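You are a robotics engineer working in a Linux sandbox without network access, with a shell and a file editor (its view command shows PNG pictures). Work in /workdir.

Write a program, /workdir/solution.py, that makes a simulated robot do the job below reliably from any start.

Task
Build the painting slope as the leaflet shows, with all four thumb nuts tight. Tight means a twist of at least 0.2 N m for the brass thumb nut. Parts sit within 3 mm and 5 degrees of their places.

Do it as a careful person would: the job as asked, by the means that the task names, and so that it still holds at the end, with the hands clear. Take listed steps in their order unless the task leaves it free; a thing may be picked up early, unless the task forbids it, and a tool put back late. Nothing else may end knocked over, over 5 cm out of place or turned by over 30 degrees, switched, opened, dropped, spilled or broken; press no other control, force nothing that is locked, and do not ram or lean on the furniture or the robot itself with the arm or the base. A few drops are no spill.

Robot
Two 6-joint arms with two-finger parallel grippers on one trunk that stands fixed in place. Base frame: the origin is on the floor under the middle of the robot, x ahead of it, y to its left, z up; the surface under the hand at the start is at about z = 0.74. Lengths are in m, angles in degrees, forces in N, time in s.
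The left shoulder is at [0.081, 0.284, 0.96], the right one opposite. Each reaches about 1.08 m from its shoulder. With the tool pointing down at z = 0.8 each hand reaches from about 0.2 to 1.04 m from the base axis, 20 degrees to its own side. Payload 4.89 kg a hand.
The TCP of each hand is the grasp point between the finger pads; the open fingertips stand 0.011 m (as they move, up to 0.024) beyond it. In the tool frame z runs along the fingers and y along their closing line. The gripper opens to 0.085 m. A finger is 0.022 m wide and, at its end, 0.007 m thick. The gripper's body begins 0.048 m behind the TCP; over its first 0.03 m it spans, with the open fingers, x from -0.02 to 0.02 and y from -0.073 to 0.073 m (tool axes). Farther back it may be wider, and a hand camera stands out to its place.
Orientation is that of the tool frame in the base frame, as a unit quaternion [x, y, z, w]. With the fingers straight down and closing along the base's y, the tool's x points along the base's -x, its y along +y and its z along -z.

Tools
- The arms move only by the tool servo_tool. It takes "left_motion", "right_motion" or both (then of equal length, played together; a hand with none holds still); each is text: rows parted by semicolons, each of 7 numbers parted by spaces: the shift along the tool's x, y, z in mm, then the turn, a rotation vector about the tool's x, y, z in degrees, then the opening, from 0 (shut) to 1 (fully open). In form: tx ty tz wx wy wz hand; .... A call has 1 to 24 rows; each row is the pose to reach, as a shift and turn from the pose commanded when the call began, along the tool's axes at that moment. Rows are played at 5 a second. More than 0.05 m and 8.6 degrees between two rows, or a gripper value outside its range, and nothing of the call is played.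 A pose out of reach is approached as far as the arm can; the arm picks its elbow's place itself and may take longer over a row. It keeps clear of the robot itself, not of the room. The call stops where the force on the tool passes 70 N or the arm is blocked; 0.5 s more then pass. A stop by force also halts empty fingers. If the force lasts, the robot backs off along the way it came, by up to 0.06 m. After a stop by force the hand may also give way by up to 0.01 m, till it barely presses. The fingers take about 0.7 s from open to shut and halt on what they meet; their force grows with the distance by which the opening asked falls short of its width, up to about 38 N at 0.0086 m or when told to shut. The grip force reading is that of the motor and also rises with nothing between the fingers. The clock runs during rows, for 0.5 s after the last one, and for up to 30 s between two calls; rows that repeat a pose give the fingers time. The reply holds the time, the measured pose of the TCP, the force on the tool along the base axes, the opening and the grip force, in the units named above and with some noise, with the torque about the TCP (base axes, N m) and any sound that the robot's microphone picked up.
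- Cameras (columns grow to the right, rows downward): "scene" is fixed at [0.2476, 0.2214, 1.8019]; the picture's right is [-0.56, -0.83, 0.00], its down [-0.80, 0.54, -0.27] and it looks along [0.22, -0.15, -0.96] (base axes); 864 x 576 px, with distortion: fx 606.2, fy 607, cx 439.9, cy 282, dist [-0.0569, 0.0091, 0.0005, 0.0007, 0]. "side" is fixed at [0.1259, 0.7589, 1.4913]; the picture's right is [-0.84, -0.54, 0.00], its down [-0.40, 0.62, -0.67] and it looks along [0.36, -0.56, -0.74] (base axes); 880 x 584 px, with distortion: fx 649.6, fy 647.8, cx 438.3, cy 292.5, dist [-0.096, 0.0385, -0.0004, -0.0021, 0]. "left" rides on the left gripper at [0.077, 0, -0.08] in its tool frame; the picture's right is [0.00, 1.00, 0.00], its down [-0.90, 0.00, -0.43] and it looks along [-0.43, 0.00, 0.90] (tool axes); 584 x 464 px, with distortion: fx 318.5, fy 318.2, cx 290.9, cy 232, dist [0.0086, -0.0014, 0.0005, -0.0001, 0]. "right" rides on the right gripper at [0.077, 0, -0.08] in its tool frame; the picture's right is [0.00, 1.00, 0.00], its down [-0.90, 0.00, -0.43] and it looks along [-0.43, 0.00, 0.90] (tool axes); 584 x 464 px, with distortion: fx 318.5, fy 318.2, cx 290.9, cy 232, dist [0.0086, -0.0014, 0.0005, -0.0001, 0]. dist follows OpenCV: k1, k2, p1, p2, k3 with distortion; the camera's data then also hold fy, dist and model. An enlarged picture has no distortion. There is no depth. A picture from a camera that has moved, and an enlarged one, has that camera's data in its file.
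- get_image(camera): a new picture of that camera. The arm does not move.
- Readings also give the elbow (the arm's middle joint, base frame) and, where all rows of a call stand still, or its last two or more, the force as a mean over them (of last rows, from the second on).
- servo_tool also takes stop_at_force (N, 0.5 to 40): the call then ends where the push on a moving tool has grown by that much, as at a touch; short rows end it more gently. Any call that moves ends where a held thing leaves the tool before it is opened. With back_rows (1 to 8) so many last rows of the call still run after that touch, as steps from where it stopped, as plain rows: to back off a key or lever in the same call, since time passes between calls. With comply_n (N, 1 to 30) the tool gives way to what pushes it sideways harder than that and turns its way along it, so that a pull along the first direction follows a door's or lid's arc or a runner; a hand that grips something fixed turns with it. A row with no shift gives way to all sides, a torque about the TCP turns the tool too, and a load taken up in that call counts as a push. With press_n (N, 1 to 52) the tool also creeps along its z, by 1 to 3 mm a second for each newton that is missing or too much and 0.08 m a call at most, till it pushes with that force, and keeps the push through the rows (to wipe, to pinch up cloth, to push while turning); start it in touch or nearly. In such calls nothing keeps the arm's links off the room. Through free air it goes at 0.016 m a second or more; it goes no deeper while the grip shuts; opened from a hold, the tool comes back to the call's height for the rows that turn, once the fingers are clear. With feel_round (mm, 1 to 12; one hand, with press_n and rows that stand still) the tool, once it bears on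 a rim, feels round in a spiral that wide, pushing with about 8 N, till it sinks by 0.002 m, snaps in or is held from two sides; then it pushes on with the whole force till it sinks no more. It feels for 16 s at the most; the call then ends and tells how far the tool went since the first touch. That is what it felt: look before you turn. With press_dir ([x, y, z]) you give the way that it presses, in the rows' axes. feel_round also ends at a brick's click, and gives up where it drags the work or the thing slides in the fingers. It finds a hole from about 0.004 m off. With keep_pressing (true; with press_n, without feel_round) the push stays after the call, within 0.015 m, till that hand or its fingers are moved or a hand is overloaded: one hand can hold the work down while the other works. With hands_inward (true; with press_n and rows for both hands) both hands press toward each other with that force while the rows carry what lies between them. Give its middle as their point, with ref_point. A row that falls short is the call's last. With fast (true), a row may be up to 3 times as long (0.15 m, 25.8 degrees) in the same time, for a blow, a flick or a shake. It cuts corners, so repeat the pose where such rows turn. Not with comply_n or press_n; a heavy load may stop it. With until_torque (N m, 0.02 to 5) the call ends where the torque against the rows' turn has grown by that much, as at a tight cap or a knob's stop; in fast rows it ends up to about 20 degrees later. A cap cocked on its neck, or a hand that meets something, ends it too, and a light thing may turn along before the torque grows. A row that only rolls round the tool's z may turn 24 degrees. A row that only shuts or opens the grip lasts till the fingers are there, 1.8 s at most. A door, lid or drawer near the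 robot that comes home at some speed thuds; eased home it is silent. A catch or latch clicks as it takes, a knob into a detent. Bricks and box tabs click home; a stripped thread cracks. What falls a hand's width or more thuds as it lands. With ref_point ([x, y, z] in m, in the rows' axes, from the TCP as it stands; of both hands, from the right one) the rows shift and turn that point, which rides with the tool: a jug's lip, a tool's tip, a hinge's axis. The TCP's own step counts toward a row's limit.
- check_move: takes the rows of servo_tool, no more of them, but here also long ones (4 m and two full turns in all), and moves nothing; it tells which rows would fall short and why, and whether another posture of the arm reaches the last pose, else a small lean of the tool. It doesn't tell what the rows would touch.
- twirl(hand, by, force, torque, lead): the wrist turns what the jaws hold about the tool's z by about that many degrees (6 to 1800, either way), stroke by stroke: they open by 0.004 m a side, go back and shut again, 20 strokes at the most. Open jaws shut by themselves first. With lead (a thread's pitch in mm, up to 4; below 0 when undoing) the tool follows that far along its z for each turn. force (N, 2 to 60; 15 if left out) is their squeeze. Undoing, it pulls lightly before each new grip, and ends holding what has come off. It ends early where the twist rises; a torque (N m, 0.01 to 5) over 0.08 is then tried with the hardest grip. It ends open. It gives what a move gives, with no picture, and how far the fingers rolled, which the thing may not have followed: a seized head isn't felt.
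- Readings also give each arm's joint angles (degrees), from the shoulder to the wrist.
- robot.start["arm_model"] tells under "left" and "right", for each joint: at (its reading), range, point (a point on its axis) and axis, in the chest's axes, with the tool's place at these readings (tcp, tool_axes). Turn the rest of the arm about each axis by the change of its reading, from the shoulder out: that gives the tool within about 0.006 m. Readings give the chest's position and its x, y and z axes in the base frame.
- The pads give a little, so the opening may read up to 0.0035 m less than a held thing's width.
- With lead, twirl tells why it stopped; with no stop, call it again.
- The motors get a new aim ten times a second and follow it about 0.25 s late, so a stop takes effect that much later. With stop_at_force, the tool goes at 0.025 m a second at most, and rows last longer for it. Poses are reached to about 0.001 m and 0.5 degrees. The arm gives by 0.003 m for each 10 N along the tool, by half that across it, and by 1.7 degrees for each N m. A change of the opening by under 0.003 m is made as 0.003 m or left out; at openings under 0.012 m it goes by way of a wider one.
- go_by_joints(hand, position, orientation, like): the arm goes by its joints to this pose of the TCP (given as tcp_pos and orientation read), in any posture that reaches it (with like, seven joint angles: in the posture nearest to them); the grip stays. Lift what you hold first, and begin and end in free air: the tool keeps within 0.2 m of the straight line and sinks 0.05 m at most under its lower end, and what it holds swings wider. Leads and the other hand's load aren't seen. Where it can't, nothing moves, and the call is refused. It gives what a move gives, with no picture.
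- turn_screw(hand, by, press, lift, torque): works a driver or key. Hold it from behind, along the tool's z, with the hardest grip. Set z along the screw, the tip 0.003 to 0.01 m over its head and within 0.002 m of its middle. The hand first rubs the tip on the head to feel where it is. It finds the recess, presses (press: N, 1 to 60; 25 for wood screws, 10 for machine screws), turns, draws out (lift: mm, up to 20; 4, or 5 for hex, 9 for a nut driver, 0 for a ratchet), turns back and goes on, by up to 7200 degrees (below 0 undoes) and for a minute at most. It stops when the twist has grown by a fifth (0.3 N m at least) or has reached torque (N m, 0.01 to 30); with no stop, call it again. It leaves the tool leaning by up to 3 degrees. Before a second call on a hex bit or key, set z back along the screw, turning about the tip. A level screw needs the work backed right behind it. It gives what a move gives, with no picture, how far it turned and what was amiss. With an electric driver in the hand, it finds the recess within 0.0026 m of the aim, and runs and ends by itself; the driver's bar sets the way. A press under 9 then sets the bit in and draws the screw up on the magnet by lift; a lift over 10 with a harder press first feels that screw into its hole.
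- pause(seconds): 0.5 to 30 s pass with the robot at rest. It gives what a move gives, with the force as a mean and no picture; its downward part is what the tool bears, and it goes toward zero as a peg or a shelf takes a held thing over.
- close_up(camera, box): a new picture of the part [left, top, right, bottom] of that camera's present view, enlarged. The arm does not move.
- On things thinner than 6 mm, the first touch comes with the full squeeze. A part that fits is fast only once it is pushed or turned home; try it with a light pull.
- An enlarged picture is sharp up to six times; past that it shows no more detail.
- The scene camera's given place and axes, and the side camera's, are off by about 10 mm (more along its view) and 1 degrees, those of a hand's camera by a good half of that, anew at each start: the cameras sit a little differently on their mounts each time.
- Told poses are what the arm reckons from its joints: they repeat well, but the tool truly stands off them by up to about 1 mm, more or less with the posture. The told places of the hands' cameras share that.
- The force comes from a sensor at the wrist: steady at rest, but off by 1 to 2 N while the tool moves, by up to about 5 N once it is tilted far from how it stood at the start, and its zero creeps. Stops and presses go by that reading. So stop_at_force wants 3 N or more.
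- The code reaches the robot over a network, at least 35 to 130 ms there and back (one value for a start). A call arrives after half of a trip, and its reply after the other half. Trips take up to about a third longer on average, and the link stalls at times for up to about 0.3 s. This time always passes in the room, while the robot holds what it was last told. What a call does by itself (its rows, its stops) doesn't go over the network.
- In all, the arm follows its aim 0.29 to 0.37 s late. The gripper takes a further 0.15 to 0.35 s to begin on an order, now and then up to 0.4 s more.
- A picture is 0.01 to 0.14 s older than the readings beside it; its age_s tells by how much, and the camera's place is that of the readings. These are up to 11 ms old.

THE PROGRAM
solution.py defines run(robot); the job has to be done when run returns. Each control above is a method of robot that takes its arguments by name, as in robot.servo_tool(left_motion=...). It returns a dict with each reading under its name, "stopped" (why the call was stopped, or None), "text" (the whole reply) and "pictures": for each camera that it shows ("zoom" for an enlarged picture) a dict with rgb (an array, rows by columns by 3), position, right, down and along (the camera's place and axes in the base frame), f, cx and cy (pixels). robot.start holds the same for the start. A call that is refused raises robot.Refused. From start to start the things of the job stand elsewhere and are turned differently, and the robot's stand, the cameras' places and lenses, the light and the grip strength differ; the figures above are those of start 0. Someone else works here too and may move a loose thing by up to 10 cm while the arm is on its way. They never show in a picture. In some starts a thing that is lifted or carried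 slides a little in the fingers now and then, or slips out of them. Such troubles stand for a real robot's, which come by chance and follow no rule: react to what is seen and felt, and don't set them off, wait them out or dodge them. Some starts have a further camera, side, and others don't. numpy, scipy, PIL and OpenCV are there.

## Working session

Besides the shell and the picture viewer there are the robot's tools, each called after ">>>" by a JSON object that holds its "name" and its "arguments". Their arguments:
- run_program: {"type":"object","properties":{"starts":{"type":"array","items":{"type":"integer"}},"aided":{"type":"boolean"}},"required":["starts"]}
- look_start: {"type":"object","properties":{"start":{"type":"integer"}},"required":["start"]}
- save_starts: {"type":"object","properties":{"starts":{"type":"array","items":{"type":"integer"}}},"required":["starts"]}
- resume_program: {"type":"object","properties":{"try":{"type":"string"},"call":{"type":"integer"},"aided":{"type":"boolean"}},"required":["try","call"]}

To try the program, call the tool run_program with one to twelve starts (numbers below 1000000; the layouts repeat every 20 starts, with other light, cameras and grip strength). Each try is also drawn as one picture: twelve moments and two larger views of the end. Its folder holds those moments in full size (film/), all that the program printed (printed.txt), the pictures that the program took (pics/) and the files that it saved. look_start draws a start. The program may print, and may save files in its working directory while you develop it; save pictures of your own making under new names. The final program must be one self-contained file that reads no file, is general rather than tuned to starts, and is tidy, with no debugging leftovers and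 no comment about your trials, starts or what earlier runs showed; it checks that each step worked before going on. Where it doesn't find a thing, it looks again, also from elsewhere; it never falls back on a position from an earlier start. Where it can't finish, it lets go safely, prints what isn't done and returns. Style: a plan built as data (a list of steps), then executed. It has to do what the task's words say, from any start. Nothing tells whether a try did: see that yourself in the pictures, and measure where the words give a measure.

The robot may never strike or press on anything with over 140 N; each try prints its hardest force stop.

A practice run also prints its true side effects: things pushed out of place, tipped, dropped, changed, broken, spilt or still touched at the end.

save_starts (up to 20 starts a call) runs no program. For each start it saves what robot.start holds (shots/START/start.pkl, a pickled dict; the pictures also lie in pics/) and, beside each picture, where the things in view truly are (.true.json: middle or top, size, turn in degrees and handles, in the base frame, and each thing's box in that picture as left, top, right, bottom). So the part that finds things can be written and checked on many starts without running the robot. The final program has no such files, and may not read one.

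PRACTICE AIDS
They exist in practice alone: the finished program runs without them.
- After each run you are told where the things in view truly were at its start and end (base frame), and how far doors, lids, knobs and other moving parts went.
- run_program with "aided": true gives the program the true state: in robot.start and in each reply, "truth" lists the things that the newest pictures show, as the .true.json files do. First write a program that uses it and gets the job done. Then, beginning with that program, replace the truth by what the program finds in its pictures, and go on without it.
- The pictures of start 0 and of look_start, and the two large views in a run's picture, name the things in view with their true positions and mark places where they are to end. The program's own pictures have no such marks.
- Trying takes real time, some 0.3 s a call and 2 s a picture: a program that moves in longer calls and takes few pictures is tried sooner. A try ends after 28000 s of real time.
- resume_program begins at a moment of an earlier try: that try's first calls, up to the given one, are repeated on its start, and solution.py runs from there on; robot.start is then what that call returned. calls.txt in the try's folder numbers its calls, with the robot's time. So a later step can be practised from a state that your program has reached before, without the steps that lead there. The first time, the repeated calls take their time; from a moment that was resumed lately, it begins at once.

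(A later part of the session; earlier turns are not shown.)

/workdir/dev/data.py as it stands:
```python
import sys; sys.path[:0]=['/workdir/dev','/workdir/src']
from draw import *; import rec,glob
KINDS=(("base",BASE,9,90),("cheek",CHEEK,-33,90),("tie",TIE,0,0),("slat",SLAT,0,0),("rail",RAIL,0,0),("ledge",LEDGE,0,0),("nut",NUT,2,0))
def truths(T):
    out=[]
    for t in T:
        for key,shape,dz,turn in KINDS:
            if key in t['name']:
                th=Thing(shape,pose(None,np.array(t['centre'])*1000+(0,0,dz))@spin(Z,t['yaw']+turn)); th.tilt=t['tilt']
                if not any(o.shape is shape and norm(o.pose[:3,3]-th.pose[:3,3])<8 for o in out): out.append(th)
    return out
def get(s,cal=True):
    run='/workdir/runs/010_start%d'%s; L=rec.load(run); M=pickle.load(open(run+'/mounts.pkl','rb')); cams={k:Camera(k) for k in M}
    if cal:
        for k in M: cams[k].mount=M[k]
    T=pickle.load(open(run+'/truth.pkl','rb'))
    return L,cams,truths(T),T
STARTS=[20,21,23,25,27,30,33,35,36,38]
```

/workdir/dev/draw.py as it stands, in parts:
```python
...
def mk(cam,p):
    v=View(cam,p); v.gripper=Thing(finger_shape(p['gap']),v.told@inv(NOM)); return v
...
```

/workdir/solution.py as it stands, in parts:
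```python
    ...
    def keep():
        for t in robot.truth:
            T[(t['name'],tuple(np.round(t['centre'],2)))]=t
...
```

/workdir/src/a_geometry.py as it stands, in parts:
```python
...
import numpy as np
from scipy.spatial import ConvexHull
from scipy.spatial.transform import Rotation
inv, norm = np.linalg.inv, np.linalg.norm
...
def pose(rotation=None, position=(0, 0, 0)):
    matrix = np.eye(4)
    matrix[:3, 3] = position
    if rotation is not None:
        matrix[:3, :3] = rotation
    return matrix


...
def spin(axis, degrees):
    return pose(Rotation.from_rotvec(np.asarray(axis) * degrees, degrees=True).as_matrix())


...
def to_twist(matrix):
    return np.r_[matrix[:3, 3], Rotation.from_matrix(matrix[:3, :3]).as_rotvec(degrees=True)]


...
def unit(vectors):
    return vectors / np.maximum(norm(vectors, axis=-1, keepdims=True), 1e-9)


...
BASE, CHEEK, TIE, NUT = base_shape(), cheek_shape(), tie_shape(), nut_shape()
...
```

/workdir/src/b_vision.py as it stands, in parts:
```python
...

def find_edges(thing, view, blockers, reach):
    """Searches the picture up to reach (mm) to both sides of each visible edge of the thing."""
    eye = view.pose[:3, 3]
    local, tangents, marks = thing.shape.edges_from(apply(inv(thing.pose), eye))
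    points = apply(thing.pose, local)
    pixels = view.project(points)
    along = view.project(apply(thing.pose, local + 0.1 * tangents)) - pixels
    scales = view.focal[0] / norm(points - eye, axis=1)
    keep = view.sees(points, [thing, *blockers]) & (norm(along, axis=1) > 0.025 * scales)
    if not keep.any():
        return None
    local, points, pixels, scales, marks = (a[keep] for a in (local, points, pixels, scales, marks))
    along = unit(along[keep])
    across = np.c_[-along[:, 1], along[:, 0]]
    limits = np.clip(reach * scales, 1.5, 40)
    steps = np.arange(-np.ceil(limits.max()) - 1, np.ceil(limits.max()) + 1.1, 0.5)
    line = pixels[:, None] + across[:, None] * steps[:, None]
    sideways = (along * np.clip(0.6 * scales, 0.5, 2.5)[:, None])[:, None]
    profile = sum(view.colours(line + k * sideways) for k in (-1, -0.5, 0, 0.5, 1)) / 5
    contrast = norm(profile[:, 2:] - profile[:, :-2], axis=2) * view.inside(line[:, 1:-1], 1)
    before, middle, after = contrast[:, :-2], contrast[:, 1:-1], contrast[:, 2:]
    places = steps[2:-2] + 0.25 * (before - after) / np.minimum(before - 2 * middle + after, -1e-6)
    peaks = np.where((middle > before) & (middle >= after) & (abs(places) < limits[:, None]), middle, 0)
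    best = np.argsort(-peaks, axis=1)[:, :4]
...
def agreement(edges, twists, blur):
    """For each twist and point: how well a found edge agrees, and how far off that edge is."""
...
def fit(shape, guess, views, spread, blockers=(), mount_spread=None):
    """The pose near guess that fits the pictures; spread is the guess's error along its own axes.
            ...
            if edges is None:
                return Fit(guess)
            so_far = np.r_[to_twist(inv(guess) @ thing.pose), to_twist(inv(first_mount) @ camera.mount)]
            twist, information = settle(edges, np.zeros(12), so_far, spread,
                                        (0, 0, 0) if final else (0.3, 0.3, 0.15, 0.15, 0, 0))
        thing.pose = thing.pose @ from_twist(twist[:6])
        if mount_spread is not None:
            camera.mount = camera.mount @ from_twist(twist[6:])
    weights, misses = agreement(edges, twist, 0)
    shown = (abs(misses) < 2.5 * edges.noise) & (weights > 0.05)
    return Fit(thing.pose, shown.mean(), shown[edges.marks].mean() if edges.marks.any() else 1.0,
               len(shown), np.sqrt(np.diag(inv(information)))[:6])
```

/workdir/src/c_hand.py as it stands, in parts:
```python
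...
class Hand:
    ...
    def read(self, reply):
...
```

```bash
cd /workdir; python3 - <<'E'
s=open('src/b_vision.py').read()
s=s.replace('''    if not keep.any():
        return None
    local, points, pixels, scales, marks = (a[keep] for a in (local, points, pixels, scales, marks))
    along = unit(along[keep])
    across = np.c_[-along[:, 1], along[:, 0]]
''','''    if not keep.any():
        return None
    along = unit(along)
    keep[keep] = ~merged(local[keep], tangents[keep], pixels[keep], along[keep], scales[keep])
    local, points, pixels, along, scales, marks = (a[keep] for a in (local, points, pixels, along, scales, marks))
    across = np.c_[-along[:, 1], along[:, 0]]
''')
s=s.replace('''def find_edges(''','''def merged(points, tangents, pixels, along, scales):
    """Which edge points run so close beside a nearer edge that the picture shows only that one."""
    a, b = cKDTree(pixels).query_pairs(4 + 3.5 * scales.max(), output_type="ndarray").T
    step = pixels[b] - pixels[a]
    close = ((abs(step[:, 0] * along[a, 1] - step[:, 1] * along[a, 0]) < 4)
             & (abs((tangents[a] * tangents[b]).sum(axis=1)) > 0.999)
             & (norm(np.cross(points[b] - points[a], tangents[a]), axis=1) > 7))
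    return np.isin(np.arange(len(points)), np.where(scales[a] < scales[b], a, b)[close])


def find_edges(''')
s=s.replace('''    weights, misses = agreement(edges, twist, 0)
    shown = (abs(misses) < 2.5 * edges.noise) & (weights > 0.05)
''','''    weights, misses = agreement(edges, twist, 0)
    shown = (weights > 0.03) / (1 + (misses / (2.2 * edges.noise)) ** 4)
''')
open('src/b_vision.py','w').write(s)
s=open('src/a_geometry.py').read()
s=s.replace("import ConvexHull","import ConvexHull, cKDTree")
open('src/a_geometry.py','w').write(s)
E
cat > dev/t_insp.py <<'E'
import sys; sys.path[:0]=['/workdir/dev']
from data import *
import time
for s in map(int,sys.argv[1:]):
    L,cams,TH,T=get(s); G={}
    for p in L:
        if '|' in p['name']: G.setdefault(p['name'],[]).append(p)
    for n,P in G.items():
        nm,x,y=n.split('|'); t=min((t for t in TH if t.shape.name==nm),key=lambda t:norm(t.pose[:2,3]-(int(x),int(y))))
        if t.shape in (CHEEK,NUT) or len(P)<2: continue
        V=[mk(cams[p['cam']],p) for p in P]; O=[o for o in TH if o is not t]; t0=time.time()
        F=[fit(t.shape,t.pose@spin(X,r),V,(2,2,2,4,2,1),O) for r in (0,-12,12,-24,24,-36,36,90,-90,180)]
        print(s,'%-11s'%nm,'%2d'%t.tilt,' '.join('%4.0f:%2.0f/%2.0f'%(to_twist(inv(t.pose)@f.pose)[3],f.score*99,f.marks*99) for f in F),'z%.1f'%F[0].pose[2,3])
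E
python3 dev/t_insp.py 20 21 25 35 36
```

```text
20 tie bar      0    0:86/99    0:86/99    0:86/99  -17:52/99   25:57/99  -40:50/99   43:50/99   89:38/99  -91:40/99 -180:68/99 z761.5
20 thick ledge  0   -1:90/97   -1:90/97   -0:90/97   -4:68/98   14:44/42  -34:45/12   32:44/10   89:73/ 9  -91:73/ 9  179:90/97 z762.3
20 slat         0   -0:95/98   -1:95/98    1:95/98  -23:64/40   24:56/26  -29:59/50   37:62/34  103:47/55  -77:47/55  180:95/98 z753.5
20 slat         0   -0:95/98   -1:95/98    1:95/98  -22:64/42   22:62/39  -33:53/72   37:60/27   88:45/22  -77:47/54  180:95/98 z753.5
20 slat         0   -0:95/98   -2:95/98    1:96/98  -23:63/43   24:57/26  -33:55/67   37:58/22  103:48/55  -77:48/55  180:95/98 z753.7
20 slat         0   -0:96/98   -1:96/98    1:95/98  -21:61/68   23:63/39  -30:54/55   37:55/20  103:47/56  -77:47/56  180:96/98 z753.6
20 slat         0    1:94/97   -0:94/97    2:94/97  -22:57/75   22:63/44  -30:56/55   25:61/39   77:47/53 -103:47/53 -179:94/97 z753.9
21 tie bar      0    0:85/99    0:86/99    0:86/99  -12:62/99   15:64/99  -41:47/99   41:47/99   92:27/99  -93:26/99 -180:67/99 z761.0
21 thin rail    0   -1:91/90   -1:91/91   -1:92/90  -26:52/27   23:51/23  -28:51/25   25:50/22   96:40/15  -84:40/15  179:91/91 z754.6
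21 thick ledge  0   -0:91/93   -0:91/93    0:91/93  -14:54/70   28:35/10  -30:44/ 9   36:46/21   90:76/ 3  -90:77/ 4  180:91/93 z762.1
21 slat         0   -0:93/94   -1:93/93    1:93/94  -23:65/42   27:51/21  -26:62/39   34:49/17   90:47/31  -90:47/29  180:93/94 z755.2
21 slat         0    0:96/98   -1:96/98    1:96/98  -12:74/77   23:41/25  -32:59/64   36:51/16   96:44/38  -84:44/37 -180:96/98 z754.1
21 slat         0   -0:94/94   -1:95/94    1:95/94  -21:63/38   23:53/23  -25:61/39   33:49/18   90:45/33  -74:46/52  180:95/94 z754.5
21 slat         0   -0:95/97   -1:95/97    1:95/97  -23:63/38   22:58/35  -25:63/37   33:49/24  106:47/54  -74:47/54  180:95/97 z754.3
21 slat        32    0:70/41   -2:69/41    2:56/21  -31:85/98   23:51/21  -31:85/98   37:56/19   89:48/17  -91:48/17 -180:69/41 z744.9
25 tie bar      4    0:87/99    0:71/99    7:64/99  -26:46/99   19:60/99  -42:44/99   38:44/99   89:38/99  -88:39/99 -180:72/99 z761.6
25 thick ledge  0    0:91/87   -0:91/87    0:91/87  -16:56/67   19:39/14  -31:47/ 8   35:48/21   90:79/15  -90:79/14 -180:91/87 z762.5
25 thin rail    0   -0:92/86   -1:92/87    0:92/86  -23:61/39   23:52/30  -25:53/29   26:52/29   97:40/ 7  -76:45/55  180:92/86 z755.6
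25 slat         0   -1:90/90   -2:90/89    1:90/89  -24:63/45   17:52/54  -27:62/47   32:55/45   78:46/52  -76:47/55  179:90/90 z754.2
25 slat         0   -1:95/96   -2:96/96    1:95/96  -24:64/42    7:70/89  -26:62/39   34:50/29   89:47/34  -76:45/57  179:95/96 z754.4
25 slat         0   -1:95/93   -2:95/93    1:95/93  -24:65/43   14:57/71  -26:64/39   34:50/22   94:43/51  -76:48/55  179:95/93 z754.5
25 slat         0   -1:93/93   -2:94/93    1:93/93  -24:64/43   16:54/63  -27:63/42   37:49/63   94:43/48  -86:43/49  179:93/93 z754.2
25 slat        14  -12:96/95  -13:95/95   -6:83/90  -13:94/95   29:47/21  -23:77/76   32:50/12   94:38/21  -86:44/10  168:96/95 z753.9
35 thick ledge  0   -0:87/84   -0:87/85    0:87/84  -26:36/ 9   19:36/14  -34:44/12   35:44/24   90:76/15  -90:76/15  180:87/84 z761.5
35 thin rail    0   -1:91/85   -1:92/85   -0:92/85  -23:53/30   23:55/35  -25:53/28   25:51/25   90:39/42  -90:41/40  179:91/85 z755.1
35 slat         0   -0:94/94   -1:94/94    1:94/94  -24:60/69   17:62/63  -30:55/65   35:55/64   94:42/35  -77:48/57  180:94/94 z753.5
35 slat         0   -1:95/97   -2:95/97    1:95/97  -24:63/44   23:62/39  -29:58/58   30:60/48   93:43/38  -83:41/42  179:95/97 z754.0
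35 slat         0   -0:96/97   -2:96/97    1:96/97  -24:67/46   18:57/56  -27:66/43   34:54/21   86:45/45  -87:42/38  180:96/97 z754.2
35 slat         0   -0:96/96   -2:96/96    1:96/96   -3:96/96   23:67/43  -32:58/77   36:54/56  103:47/55  -87:45/49  180:96/96 z754.4
35 slat         0   -1:96/98   -2:96/98    1:96/98  -22:63/47   23:63/42  -32:55/80   32:54/48  103:46/55  -88:46/50  179:96/98 z754.2
36 tie bar      0    0:89/99   -6:61/99    0:90/99  -19:54/99   26:49/99  -42:49/99   42:47/99   90:36/99  -91:37/99  180:67/99 z762.0
36 thick ledge  0   -0:85/85   -1:84/85    0:84/85  -18:44/31   29:43/16  -35:44/12   30:44/14   90:72/ 0  -90:72/ 0  180:85/86 z762.0
36 thin rail    0   -1:92/89   -1:92/90   -0:92/89  -26:50/27   23:50/28  -28:50/27   25:51/27   96:42/17  -78:45/51  179:92/89 z755.2
36 slat         0   -0:92/89   -1:92/89    1:93/89  -24:62/36   19:59/35  -29:59/36   34:44/15   92:28/40  -78:48/54  180:92/89 z754.4
36 slat         0    0:94/93   -1:93/93    1:94/92  -22:63/35   20:60/64  -30:56/53   28:53/77   91:27/41  -78:46/53 -180:94/93 z754.2
36 slat         0   -0:93/93   -2:93/93    1:94/94  -23:64/36   22:56/22  -29:61/40   30:53/78   75:49/56  -78:48/55  180:93/93 z754.0
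36 slat         0   -1:92/88   -2:92/87    1:92/88  -23:60/33   21:55/64  -30:55/59   35:60/19   92:34/13  -88:34/13  179:92/88 z753.5
36 slat        13   11:94/91   -8:48/51   11:94/91  -28:50/17   12:93/91  -29:51/18   23:63/71   77:43/65 -103:43/65 -169:95/91 z752.8
```

```bash
cd /workdir; ls; wc -l src/*.py dev/*.py; cat src/a_geometry.py
```

```text
dev
pics
runs
shots
solution.py
src
start0
  308 src/a_geometry.py
  197 src/b_vision.py
  132 src/c_hand.py
   20 src/d_find.py
  212 src/e_build.py
   18 dev/data.py
   50 dev/draw.py
    9 dev/dump.py
   42 dev/fit0.py
   29 dev/m1.py
   24 dev/m2.py
   42 dev/m3.py
   13 dev/m4.py
   20 dev/m5.py
   21 dev/m6.py
   29 dev/main.py
   13 dev/mont.py
   37 dev/rec.py
   13 dev/t_insp.py
   50 dev/x0.py
 1279 total
"""Builds the painting slope: cheeks, tie bar, slats, rails and thumb nuts, in the leaflet's order.

Lengths are in mm and angles in degrees; a pose is a 4 x 4 matrix in the robot's base frame.
Parts are found in overview pictures, measured by fitting their edges in hand camera pictures,
set in under force stops, and checked in their places before the next step begins.
"""
import itertools
from dataclasses import dataclass, field

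import cv2
import numpy as np
from scipy.spatial import ConvexHull, cKDTree
from scipy.spatial.transform import Rotation

inv, norm = np.linalg.inv, np.linalg.norm
X, Y, Z = np.eye(3)


# ---------------------------------------------------------------- poses

def pose(rotation=None, position=(0, 0, 0)):
    matrix = np.eye(4)
    matrix[:3, 3] = position
    if rotation is not None:
        matrix[:3, :3] = rotation
    return matrix


def shift(x=0.0, y=0.0, z=0.0):
    return pose(None, (x, y, z))


def spin(axis, degrees):
    return pose(Rotation.from_rotvec(np.asarray(axis) * degrees, degrees=True).as_matrix())


def from_twist(twist):
    """The pose that is a shift (three numbers) and a rotation vector (three more) away."""
    return pose(Rotation.from_rotvec(twist[3:], degrees=True).as_matrix(), twist[:3])


def to_twist(matrix):
    return np.r_[matrix[:3, 3], Rotation.from_matrix(matrix[:3, :3]).as_rotvec(degrees=True)]


def apart(a, b):
    """Distance and angle between two poses."""
    twist = to_twist(inv(a) @ b)
    return norm(twist[:3]), norm(twist[3:])


def apply(matrix, points):
    return np.asarray(points, float) @ matrix[:3, :3].T + matrix[:3, 3]


def unit(vectors):
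    return vectors / np.maximum(norm(vectors, axis=-1, keepdims=True), 1e-9)


def heading(vector):
    return np.degrees(np.arctan2(vector[1], vector[0]))


def angle(a, b):
    return np.degrees(np.arccos(np.clip(unit(a) @ unit(b), -1, 1)))


def frame(x_axis, z_axis, position=(0, 0, 0)):
    """The pose with this z axis and its x axis as near to x_axis as that allows."""
    z_axis = unit(np.asarray(z_axis, float))
    y_axis = unit(np.cross(z_axis, x_axis))
    return pose(np.c_[np.cross(y_axis, z_axis), y_axis, z_axis], position)


def circle(centre, axis, radius, count):
    across = frame(X if abs(axis[0]) < 0.9 else Y, axis)[:3, :2].T
    turns = np.linspace(0, 2 * np.pi, count, endpoint=False)
    return centre + radius * np.c_[np.cos(turns), np.sin(turns)] @ across


def corners(xs, ys, zs):
    return np.array(list(itertools.product(xs, ys, zs)), float)


# ---------------------------------------------------------------- shapes

class Shape:
    """A rigid thing: edges and round posts to look for, and the convex solids that it fills."""

    def __init__(self, name=""):
        self.name = name
        self.points = self.tangents = self.corners = np.zeros((0, 3))
        self.marks = np.zeros(0, bool)
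        self.posts, self.solids = [], []
        self.tags = []

    def trace(self, points, tangents, mark=False):
        self.tags += [len(set(self.tags))] * len(points)
        self.points = np.r_[self.points, points]
        self.tangents = np.r_[self.tangents, np.broadcast_to(tangents, points.shape)]
        self.marks = np.r_[self.marks, np.full(len(points), mark)]

    def edge(self, a, b, mark=False):
        a, b = np.array(a, float), np.array(b, float)
        length = norm(b - a)
        if length > 4:
            places = np.linspace(1.8, length - 1.8, int(3 + length / 6))
            self.trace(a + np.outer(places, unit(b - a)), unit(b - a), mark)

    def outline(self, points, mark=False):
        for a, b in zip(points, np.roll(points, -1, axis=0)):
            self.edge(a, b, mark)

    def ring(self, centre, axis, radius, mark=False):
        points = circle(np.array(centre, float), axis, radius, int(10 + 2.5 * radius))
        self.trace(points, unit(np.cross(axis, points - centre)), mark)

    def solid(self, points):
        points = np.array(points, float)
        self.corners = np.r_[self.corners, points]
        self.solids.append(np.unique(ConvexHull(points).equations.round(5), axis=0))

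    def plate(self, profile, thickness, pieces=None):
        """A profile in x and z, drawn out along y; pieces are its convex parts."""
        faces = [[(x, side * thickness / 2, z) for x, z in profile] for side in (-1, 1)]
        for face in faces:
            self.outline(face)
        for a, b in zip(*faces):
            self.edge(a, b)
        for piece in pieces or [profile]:
            self.solid([(x, side * thickness / 2, z) for x, z in piece for side in (-1, 1)])

    def post(self, foot, axis, length, radius):
        foot = np.array(foot, float)
        self.posts.append((foot, axis, length, radius))
        self.solid(np.r_[circle(foot, axis, radius, 10),
                         circle(foot + axis * length, axis, radius, 10)])

    def add(self, other, place):
        """Takes in another shape that stands at this place."""
        turned = place[:3, :3].T
        self.tags += [t + len(set(self.tags)) for t in other.tags]
        self.points = np.r_[self.points, apply(place, other.points)]
        self.tangents = np.r_[self.tangents, other.tangents @ turned]
        self.marks = np.r_[self.marks, other.marks]
        self.corners = np.r_[self.corners, apply(place, other.corners)]
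        self.posts += [(apply(place, foot), axis @ turned, *size) for foot, axis, *size in other.posts]
        self.solids += [planes @ inv(place) for planes in other.solids]

    @property
    def surface(self):
        return np.r_[self.points, self.corners]

    def edges_from(self, eye):
        """Points, tangents and marks of all edges, with the posts' outlines as seen from eye."""
        points, tangents = [self.points], [self.tangents]
        for foot, axis, length, radius in self.posts:
            toward = eye - foot - axis * ((eye - foot) @ axis)
            lean = radius / max(norm(toward), radius)
            places = np.linspace(1, length - 1.5, int(3 + length / 4))
            if lean < 0.4:
                for side in (-1, 1):
                    out = lean * unit(toward) + side * np.sqrt(1 - lean ** 2) * np.cross(axis, unit(toward))
                    points.append(foot + radius * out + np.outer(places, axis))
                    tangents.append(np.tile(axis, (len(places), 1)))
        points, tangents = np.concatenate(points), np.concatenate(tangents)
        return points, tangents, np.r_[self.marks, np.zeros(len(points) - len(self.marks), bool)]

    def hides(self, eye, points, grow=-0.15):
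        """Which of the points the solids hide from eye."""
        hidden = np.zeros(len(points), bool)
        for planes in self.solids:
            outside = planes[:, :3] @ eye + planes[:, 3] - grow
            rate = (points - eye) @ planes[:, :3].T
            crossing = -outside / np.where(abs(rate) < 1e-9, 1e-9, rate)
            enters = np.where(rate < 0, crossing, 0).max(axis=1)
            leaves = np.where(rate >= 0, crossing, 1).min(axis=1)
            hidden |= enters < np.minimum(leaves, 1)
        return hidden

    def clearance(self, points):
        """How far each point is outside the solids, at least; below zero inside."""
        return np.min([(points @ planes[:, :3].T + planes[:, 3]).max(axis=1)
                       for planes in self.solids], axis=0)


def rectangle(left, right, low, high):
    return [(left, low), (right, low), (right, high), (left, high)]


SLOPE = 15.0
SPAN = 90.0                      # from the middle of a bar to each cheek
BAR_END = 115.0
TENON_X, TENON_LENGTH = 55.0, 11.0
LOW_SEAT, SLOPE_END, CHEEK_END = 16.0, 68.0, 96.0
NOTCH_X, NOTCH_FLOOR = 13.15, 21.8
PEG_XS, PEG_LENGTH = 26.27 * np.arange(-2, 3), 7.7
STUD_X = 82.0
PEG_AXIS = spin(Y, -SLOPE)[:3, 2]


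def cheek_height(x):
    return LOW_SEAT + (np.clip(x, -SLOPE_END, SLOPE_END) + SLOPE_END) * np.tan(np.radians(SLOPE))


STUD_TOPS = {-STUD_X: LOW_SEAT + 36.5, STUD_X: cheek_height(STUD_X) + 24.5}


def base_shape():
    """Origin in the middle of the top face, x up the slope."""
    shape = Shape("base")
    shape.plate(rectangle(-105, 105, -18, 0), 240)
    for x, y, z in corners((-TENON_X, TENON_X), (-SPAN, SPAN), (0,)):
        shape.outline([(x + a, y + b, z) for a, b in rectangle(-15.3, 15.3, -5.3, 5.3)], mark=True)
    return shape


def cheek_shape():
    """Origin in the middle of the underside, x toward the high end."""
    shape = Shape("cheek")
    left, right = NOTCH_X - 5.3, NOTCH_X + 5.3
    top = {x: (x, cheek_height(x)) for x in (-CHEEK_END, -SLOPE_END, left, right, SLOPE_END, CHEEK_END)}
    shape.plate([(-CHEEK_END, 0), (CHEEK_END, 0), top[CHEEK_END], top[SLOPE_END], top[right],
                 (right, NOTCH_FLOOR), (left, NOTCH_FLOOR), top[left], top[-SLOPE_END], top[-CHEEK_END]], 14,
                [rectangle(-CHEEK_END, CHEEK_END, 0, LOW_SEAT), rectangle(left - 1, right + 1, 0, NOTCH_FLOOR),
                 [(-SLOPE_END, 0), (left, 0), top[left], top[-SLOPE_END]],
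                 [(right, 0), (CHEEK_END, 0), top[CHEEK_END], top[SLOPE_END], top[right]]])
    for x in (-TENON_X, TENON_X):
        shape.plate(rectangle(x - 15, x + 15, -TENON_LENGTH, 0), 10)
    for x in PEG_XS:
        foot = np.array([x, 0, cheek_height(x)])
        shape.post(foot, PEG_AXIS, PEG_LENGTH, 2.92)
        shape.ring(foot, PEG_AXIS, 2.92)
        shape.ring(foot + PEG_AXIS * (PEG_LENGTH - 0.8), PEG_AXIS, 2.92, mark=True)
    for x, stud_top in STUD_TOPS.items():
        shape.post((x, 0, cheek_height(x)), Z, stud_top - cheek_height(x), 2.92)
        shape.ring((x, 0, stud_top - 0.8), Z, 2.92)
    return shape


def tie_shape():
    """Origin in the middle, x along it, the notches open toward -z."""
    shape = Shape("tie bar")
    inner, outer = SPAN - 7.3, SPAN + 7.3
    half = [(inner, -12), (inner, 0), (outer, 0), (outer, -12), (BAR_END, -12), (BAR_END, 12)]
    shape.plate(half + [(-x, z) for x, z in half[::-1]], 10,
                [rectangle(-BAR_END, BAR_END, 0, 12), rectangle(-inner, inner, -12, 12),
                 rectangle(outer, BAR_END, -12, 12), rectangle(-BAR_END, -outer, -12, 12)])
    return shape


def bar_shape(name, width, thickness, hole):
    """Origin in the middle, x along it, the holes along z."""
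    shape = Shape(name)
    shape.plate(rectangle(-BAR_END, BAR_END, -thickness / 2, thickness / 2), width)
    for centre in corners((-SPAN, SPAN), (0,), (-thickness / 2, thickness / 2)):
        shape.ring(centre, Z, hole / 2, mark=True)
    return shape


def nut_shape():
    """Origin in the middle of the knurled wheel, the boss toward -z."""
    shape = Shape("nut")
    shape.post((0, 0, -5), Z, 10, 12.8)
    shape.post((0, 0, -9), Z, 4, 8)
    for z, radius in ((5, 12.2), (-4.6, 12.7), (-9, 8)):
        shape.ring((0, 0, z), Z, radius)
    for z, radius in ((5, 2.75), (-9, 3.3)):
        shape.ring((0, 0, z), Z, radius, mark=True)
    return shape


BASE, CHEEK, TIE, NUT = base_shape(), cheek_shape(), tie_shape(), nut_shape()
SLAT = bar_shape("slat", 20, 9, 6.8)
RAIL = bar_shape("thin rail", 24, 12, 7.0)
LEDGE = bar_shape("thick ledge", 24, 24, 7.0)


def fingertip(gap):
    """How far the fingertips stand beyond the TCP: they swing on parallel links."""
    return np.sqrt(57.5 ** 2 - (gap / 2 - 5.7) ** 2) - 33.0


def finger_shape(gap):
    """The fingers and their links in the tool frame, when they are this far apart."""
    shape = Shape("fingers")
    face, tip = gap / 2, fingertip(gap)
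    for side in (-1, 1):
        flip = np.array([1, side, 1])
        shape.solid(corners((-11, 11), (face, face + 7), (tip - 37.5, tip)) * flip)
        shape.solid(np.r_[corners((-7.5, 7.5), (face + 6, face + 13), (tip - 6,)),
                          corners((-7.5, 7.5), (face + 6, face + 16), (tip - 10, tip - 38))] * flip)
        shape.solid(corners((-14, 14), (face + 1.5, face + 31), (tip - 57, tip - 39)) * flip)
        shape.solid(np.r_[corners((-19.5, 19.5), (face + 1.5, face + 13), (tip - 39, tip - 50)),
                          corners((-19.5, 19.5), (5, 20), (-80,))] * flip)
        shape.solid(np.r_[corners((-14, 14), (face + 20, face + 31), (tip - 46,)),
                          corners((-14, 14), (30, face + 38), (-80,))] * flip)
    return shape


def hand_shape(gap):
    """The fingers with the gripper's body, its camera and the wrist."""
    shape = finger_shape(gap)
    shape.solid(np.r_[corners((-20, 20), (-45, 45), (-48,)), corners((-38, 38), (-45, 45), (-80, -150))])
    shape.solid(corners((55, 100), (-22, 22), (-72, -130)))
    shape.solid(corners((-70, -35), (-25, 25), (-80, -130)))
    shape.post((0, 0, -150), -Z, 150, 55)
    return shape
```

```bash
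cd /workdir; cat src/b_vision.py src/c_hand.py src/d_find.py
```

```text
from a_geometry import *  # build: drop


# ---------------------------------------------------------------- pictures and edge fitting

@dataclass(eq=False)
class Thing:
    shape: Shape
    pose: np.ndarray


class Camera:
    """A camera, with the correction from the pose that it is told to have to its true one."""

    def __init__(self, name):
        self.name, self.mount = name, np.eye(4)


class View:
    """One picture. gripper is the hand that carried the camera, if any."""

    def __init__(self, camera, picture, gripper=None):
        self.camera, self.gripper = camera, gripper
        self.rgb = picture["rgb"]
        self.smooth = cv2.GaussianBlur(self.rgb.astype(np.float32), (0, 0), 0.7)
        self.size = np.array(self.rgb.shape[1::-1])
        self.focal = np.array([picture["f"], picture.get("fy", picture["f"])])
        self.centre = np.array([picture["cx"], picture["cy"]]) - 0.5
        self.lens = np.array(picture.get("dist", np.zeros(5)), float)
        axes = Rotation.from_matrix(np.c_[picture["right"], picture["down"], picture["along"]])
        self.told = pose(axes.as_matrix(), np.array(picture["position"]) * 1000)

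    @property
    def pose(self):
        return self.told @ self.camera.mount

    def project(self, points):
        local = apply(inv(self.pose), points)
        x, y = np.clip(local[:, :2] / np.maximum(local[:, 2:], 1e-3), -1.5, 1.5).T
        k1, k2, p1, p2, k3 = self.lens
        r = x * x + y * y
        swell = 1 + r * (k1 + r * (k2 + r * k3))
        return np.c_[x * swell + 2 * p1 * x * y + p2 * (r + 2 * x * x),
                     y * swell + p1 * (r + 2 * y * y) + 2 * p2 * x * y] * self.focal + self.centre

    def inside(self, pixels, border=3):
        return ((pixels > border) & (pixels < self.size - 1 - border)).all(axis=-1)

    def colours(self, pixels):
        pixels = pixels.astype(np.float32)
        return cv2.remap(self.smooth, pixels[..., 0], pixels[..., 1], cv2.INTER_LINEAR,
                         borderMode=cv2.BORDER_REPLICATE)

    def sees(self, points, blockers):
        """Which points are in the picture with neither the fingers nor a blocker before them."""
        seen = self.inside(self.project(points))
        eye = self.pose[:3, 3]
        hiders = [(thing, -0.15) for thing in blockers] + ([(self.gripper, 1.2)] if self.gripper else [])
        for thing, grow in hiders:
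            if seen.any():
                back = inv(thing.pose)
                seen[seen] = ~thing.shape.hides(apply(back, eye), apply(back, points[seen]), grow)
        return seen


@dataclass
class Edges:
    """What pictures show across a thing's edges, one row for each point on them."""
    offsets: np.ndarray      # pixels from the expected edge to the best few edges found
    strengths: np.ndarray    # how sharp those are, 0 to 1
    slopes: np.ndarray       # pixels for each unit of twist of the thing, then of the camera's mount
    noise: np.ndarray        # pixels by which a true edge may be off
    scales: np.ndarray       # pixels for each mm
    marks: np.ndarray        # whether the point is on a hole, slot or peg
    points: np.ndarray
    index: np.ndarray


def merged(points, tangents, pixels, along, scales):
    """Which edge points run so close beside a nearer edge that the picture shows only that one."""
    a, b = cKDTree(pixels).query_pairs(4 + 3.5 * scales.max(), output_type="ndarray").T
    step = pixels[b] - pixels[a]
    close = ((abs(step[:, 0] * along[a, 1] - step[:, 1] * along[a, 0]) < 4)
             & (abs((tangents[a] * tangents[b]).sum(axis=1)) > 0.999)
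             & (norm(np.cross(points[b] - points[a], tangents[a]), axis=1) > 7))
    return np.isin(np.arange(len(points)), np.where(scales[a] < scales[b], a, b)[close])


def find_edges(thing, view, blockers, reach):
    """Searches the picture up to reach (mm) to both sides of each visible edge of the thing."""
    eye = view.pose[:3, 3]
    local, tangents, marks = thing.shape.edges_from(apply(inv(thing.pose), eye))
    points = apply(thing.pose, local)
    pixels = view.project(points)
    along = view.project(apply(thing.pose, local + 0.1 * tangents)) - pixels
    scales = view.focal[0] / norm(points - eye, axis=1)
    keep = view.sees(points, [thing, *blockers]) & (norm(along, axis=1) > 0.025 * scales)
    if not keep.any():
        return None
    along = unit(along)
    keep[keep] = ~merged(local[keep], tangents[keep], pixels[keep], along[keep], scales[keep])
    local, points, pixels, along, scales, marks = (a[keep] for a in (local, points, pixels, along, scales, marks))
    across = np.c_[-along[:, 1], along[:, 0]]
    limits = np.clip(reach * scales, 1.5, 40)
    steps = np.arange(-np.ceil(limits.max()) - 1, np.ceil(limits.max()) + 1.1, 0.5)
    line = pixels[:, None] + across[:, None] * steps[:, None]
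    sideways = (along * np.clip(0.6 * scales, 0.5, 2.5)[:, None])[:, None]
    profile = sum(view.colours(line + k * sideways) for k in (-1, -0.5, 0, 0.5, 1)) / 5
    contrast = norm(profile[:, 2:] - profile[:, :-2], axis=2) * view.inside(line[:, 1:-1], 1)
    before, middle, after = contrast[:, :-2], contrast[:, 1:-1], contrast[:, 2:]
    places = steps[2:-2] + 0.25 * (before - after) / np.minimum(before - 2 * middle + after, -1e-6)
    peaks = np.where((middle > before) & (middle >= after) & (abs(places) < limits[:, None]), middle, 0)
    best = np.argsort(-peaks, axis=1)[:, :4]
    peaks, offsets = np.take_along_axis(peaks, best, 1), np.take_along_axis(places, best, 1)
    strengths = np.clip((peaks - 2.5) / 9, 0, 1)
    gradient = np.stack([((view.project(points + 0.1 * axis) - pixels) * across).sum(axis=1) / 0.1
                         for axis in (X, Y, Z)], axis=1)
    slopes = []
    for holder, sign in ((thing.pose, 1), (view.pose, -1)):
        pull = sign * gradient @ holder[:3, :3]
        slopes += [pull, np.radians(np.cross(apply(inv(holder), points), pull))]
    return Edges(np.where(strengths > 0, offsets, 1e3), strengths, np.hstack(slopes),
                 np.hypot(0.35, 0.12 * scales), scales, marks, local, np.flatnonzero(keep))


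def gather_edges(thing, views, blockers, reach):
    found = [edges for edges in (find_edges(thing, view, blockers, reach) for view in views) if edges]
    if found:
        return Edges(*(np.concatenate(column) for column in zip(*(vars(e).values() for e in found))))


def agreement(edges, twists, blur):
    """For each twist and point: how well a found edge agrees, and how far off that edge is."""
    misses = edges.offsets - (twists @ edges.slopes.T)[..., None]
    width = np.hypot(edges.noise, blur * edges.scales)[:, None]
    fits = edges.strengths / (1 + (misses / (2 * width)) ** 2) ** 2
    best = fits.argmax(axis=-1)[..., None]
    return np.take_along_axis(fits, best, -1)[..., 0], np.take_along_axis(misses, best, -1)[..., 0]


def settle(edges, twist, so_far, spread, blurs):
    """Robust least squares for the twist, which with so_far should stay within spread of zero."""
    for blur in blurs:
        weights, misses = agreement(edges, twist, blur)
        weights = weights / (edges.noise ** 2 + (blur * edges.scales) ** 2) / 8
        information = edges.slopes.T @ (weights[:, None] * edges.slopes) + np.diag(spread ** -2.0)
        twist = twist + np.linalg.solve(information, edges.slopes.T @ (weights * misses)
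                                        - (so_far + twist) / spread ** 2)
    return twist, information


@dataclass
class Fit:
    pose: np.ndarray
    score: float = 0.0       # the share of the visible edges that the pictures show
    marks: float = 0.0       # the same for holes, slots and pegs alone; 1 if none is in view
    count: int = 0
    doubt: np.ndarray = field(default_factory=lambda: np.full(6, 99.0))


def fit(shape, guess, views, spread, blockers=(), mount_spread=None):
    """The pose near guess that fits the pictures; spread is the guess's error along its own axes.

    With mount_spread the mount of the views' camera is corrected as well.
    """
    thing, camera = Thing(shape, guess), views[0].camera
    first_mount = camera.mount
    spread = np.r_[spread, np.full(6, 1e-6) if mount_spread is None else mount_spread].astype(float)
    reach, random = None, np.random.default_rng(0)
    for final in (False, False, False, True):
        if reach is None:
            lever = np.radians(norm(shape.corners, axis=1).max())
            reach = 2.0 * norm(np.r_[spread[:3], spread[6:9]], np.inf) + 1.5 * lever * spread[5] + 0.5
            edges = gather_edges(thing, views, blockers, reach)
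            if edges is None:
                return Fit(guess)
            few = Edges(*(column[::1 + len(column) // 250] for column in vars(edges).values()))
            draws = np.r_[np.zeros((1, 12)), random.normal(size=(600, 12)) * spread]
            draws = draws[np.argsort(-agreement(few, draws, reach / 10)[0].sum(axis=1))[:8]]
            blurs = np.repeat(np.geomspace(reach / 8, 0.1, 5), 2)
            draws = np.array([settle(few, draw, np.zeros(12), spread, blurs)[0] for draw in draws])
            merit = agreement(few, draws, 0.1)[0].mean(axis=1) - 0.004 * ((draws / spread) ** 2).sum(axis=1)
            twist = draws[merit.argmax()]
        else:
            edges = gather_edges(thing, views, blockers, 1.5)
            if edges is None:
                return Fit(guess)
            so_far = np.r_[to_twist(inv(guess) @ thing.pose), to_twist(inv(first_mount) @ camera.mount)]
            twist, information = settle(edges, np.zeros(12), so_far, spread,
                                        (0, 0, 0) if final else (0.3, 0.3, 0.15, 0.15, 0, 0))
        thing.pose = thing.pose @ from_twist(twist[:6])
        if mount_spread is not None:
            camera.mount = camera.mount @ from_twist(twist[6:])
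    weights, misses = agreement(edges, twist, 0)
    shown = (weights > 0.03) / (1 + (misses / (2.2 * edges.noise)) ** 4)
    return Fit(thing.pose, shown.mean(), shown[edges.marks].mean() if edges.marks.any() else 1.0,
               len(shown), np.sqrt(np.diag(inv(information)))[:6])
from b_vision import *  # build: drop


# ---------------------------------------------------------------- the hands

DOWN = pose(np.diag([-1.0, 1.0, -1.0]))
CAMERA_IN_TOOL = pose(np.c_[(0, 1, 0), (-0.90238, 0, -0.43094), (-0.43094, 0, 0.90238)], (77, 0, -80))
FULL_GAP = 85.3


class Setback(Exception):
    """A step did not work this time."""


def yaw_of(tool):
    """How far the tool is turned about the vertical from its usual way of pointing down."""
    _, _, z, w = Rotation.from_matrix((tool @ DOWN)[:3, :3]).as_quat(canonical=True)
    return np.degrees(2 * np.arctan2(z, w))


def tool_at(position, yaw=0.0, lean=0.0):
    """The tool pointing down, turned by yaw, its tip swung toward its camera's side by lean."""
    return pose(None, position) @ spin(Z, yaw) @ spin(Y, lean) @ DOWN


def tool_viewing(point, distance, yaw=0.0, lean=15.0):
    """The tool pose whose camera has the point in the middle of its picture."""
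    camera = tool_at((0, 0, 0), yaw, lean) @ CAMERA_IN_TOOL
    return tool_at(point - camera[:3, 2] * distance - camera[:3, 3], yaw, lean)


def between(a, b, step, turn):
    """Poses from a (left out) to b, turning about the vertical the way that the wrist can."""
    yaws = yaw_of(a), yaw_of(b)
    leans = [to_twist(spin(Z, -yaw) @ tool @ DOWN)[3:] for yaw, tool in zip(yaws, (a, b))]
    travel, swing = norm(b[:3, 3] - a[:3, 3]), np.hypot(yaws[1] - yaws[0], norm(leans[1] - leans[0]))
    count = int(max(1, np.ceil(travel / step), np.ceil(swing / turn)))
    return [pose(None, (1 - k) * a[:3, 3] + k * b[:3, 3]) @ spin(Z, (1 - k) * yaws[0] + k * yaws[1])
            @ from_twist(np.r_[0, 0, 0, (1 - k) * leans[0] + k * leans[1]]) @ DOWN
            for k in np.arange(1, count + 1) / count]


class Hand:
    """One arm with its gripper and camera. aim is the pose last commanded, pose the one read."""

    def __init__(self, robot, side):
        self.robot, self.side = robot, side
        self.sign = 1 if side == "left" else -1
        self.camera = Camera(side)
        self.opening = 1.0
        self.load = None          # the thing in the fingers, with its pose in the tool frame
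        self.bias = np.zeros(3)   # from the position that is read to the one that pictures tell
        self.read(robot.start)
        self.lose_aim()
        self.shoulder = np.array([60, 420 * self.sign, 960])

    def reaches(self, tool, spare=0.0):
        """Whether the arm can put the tool there without being stretched, folded or wrung."""
        wrist = apply(tool, (0, 0, -242)) - self.shoulder
        out = norm(wrist[:2])
        if out < 330 + spare:
            return False
        bearing = heading(wrist) + self.sign * np.degrees(np.arcsin(134 / out))
        across = spin(Z, bearing)[:3, 1]
        forearm_end = wrist + self.sign * 134 * across - 100 * unit(np.cross(tool[:3, 2], across))
        return norm(forearm_end) < 808 - spare and abs(yaw_of(tool) - bearing) < 165

    def read(self, reply):
        reading = {key[len(self.side) + 1:]: value for key, value in reply.items()
                   if key.startswith(self.side + "_")}
        self.pose = pose(Rotation.from_quat(reading["orientation"]).as_matrix(),
                         np.array(reading["tcp_pos"]) * 1000 + self.bias)
        self.gap = reading["finger_gap"] * 1000
        self.force = np.array(reading.get("mean force", reading["ft_force"]), float)
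        self.torque = np.array(reading["torque"], float)
        return reply

    def lose_aim(self):
        """After a call that ends where the robot decides, its aim is known only from the reading."""
        self.aim, self.landings, self.landed = self.pose.copy(), 0, False

    def rows(self, poses):
        return "; ".join(" ".join(f"{value:.3f}" for value in (*to_twist(inv(self.aim) @ p), self.opening))
                         for p in poses)

    def play(self, poses, **options):
        """Runs through the poses; returns why the robot stopped, or None."""
        for first in range(0, len(poses), 24):
            part = poses[first:first + 24]
            reply = self.read(self.robot.servo_tool(**{self.side + "_motion": self.rows(part)}, **options))
            stopped = reply["stopped"] or ("out of reach" if "out of reach" in reply["text"] else None)
            if stopped or "press_n" in options or "comply_n" in options:
                self.lose_aim()
            else:
                self.aim, self.landed = part[-1].copy(), False
            if stopped:
                return stopped

    def go(self, *targets, step=40.0, turn=7.0, **options):
        poses = [self.aim]
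        for target in targets:
            poses += between(poses[-1], target, step, turn)
        return self.play(poses[1:] + [poses[-1]] * 2, **options)

    def fly(self, *targets, **options):
        """A move through free air."""
        stopped = self.go(*targets, **options)
        if stopped:
            raise Setback(f"the {self.side} arm was stopped: {stopped}")
        self.landed = True

    def grip(self, gap):
        self.opening = float(np.clip(gap / FULL_GAP, 0, 1))
        self.play([self.aim] * 2)

    def rest(self, seconds=0.5):
        self.read(self.robot.pause(seconds=seconds))

    def look(self, box=None):
        """A picture from the hand's camera, of all that it sees or enlarged to a box of that."""
        if box is None:
            picture = self.robot.get_image(camera=self.side)["pictures"][self.side]
        else:
            picture = self.robot.close_up(camera=self.side, box=[int(v) for v in box])["pictures"]["zoom"]
        view = View(self.camera, picture)
        told = view.told @ inv(CAMERA_IN_TOOL)
        self.bias, self.pose = self.bias + (told - self.pose)[:3, 3], told
        if self.landed:           # the arm lands a little off each time, but on its aim on average
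            self.landings, self.landed = min(self.landings + 1, 3), False
            self.aim = self.aim @ from_twist(to_twist(inv(self.aim) @ told) / self.landings)
        view.gripper = Thing(finger_shape(self.gap), self.pose)
        return view
from c_hand import *  # build: drop

np.set_printoptions(precision=2, suppress=True, linewidth=170)


def note(*a):
    print(*(round(float(x), 2) if isinstance(x, (float, np.floating)) else x for x in a))


def survey(robot):
    out = []
    for t in robot.start["truth"]:
        for key, shape, dz, turn in (("base", BASE, 9, 90), ("cheek", CHEEK, -33, 90), ("tie", TIE, 0, 0), ("slat", SLAT, 0, 0),
                                     ("rail", RAIL, 0, 0), ("ledge", LEDGE, 0, 0), ("nut", NUT, 2, 0)):
            if key in t["name"]:
                yaw = t["yaw"] + turn
                if shape is BASE:
                    yaw = (yaw + 90) % 180 - 90
                out.append(Thing(shape, pose(None, np.array(t["centre"]) * 1000 + (0, 0, dz)) @ spin(Z, yaw)))
    return out
```

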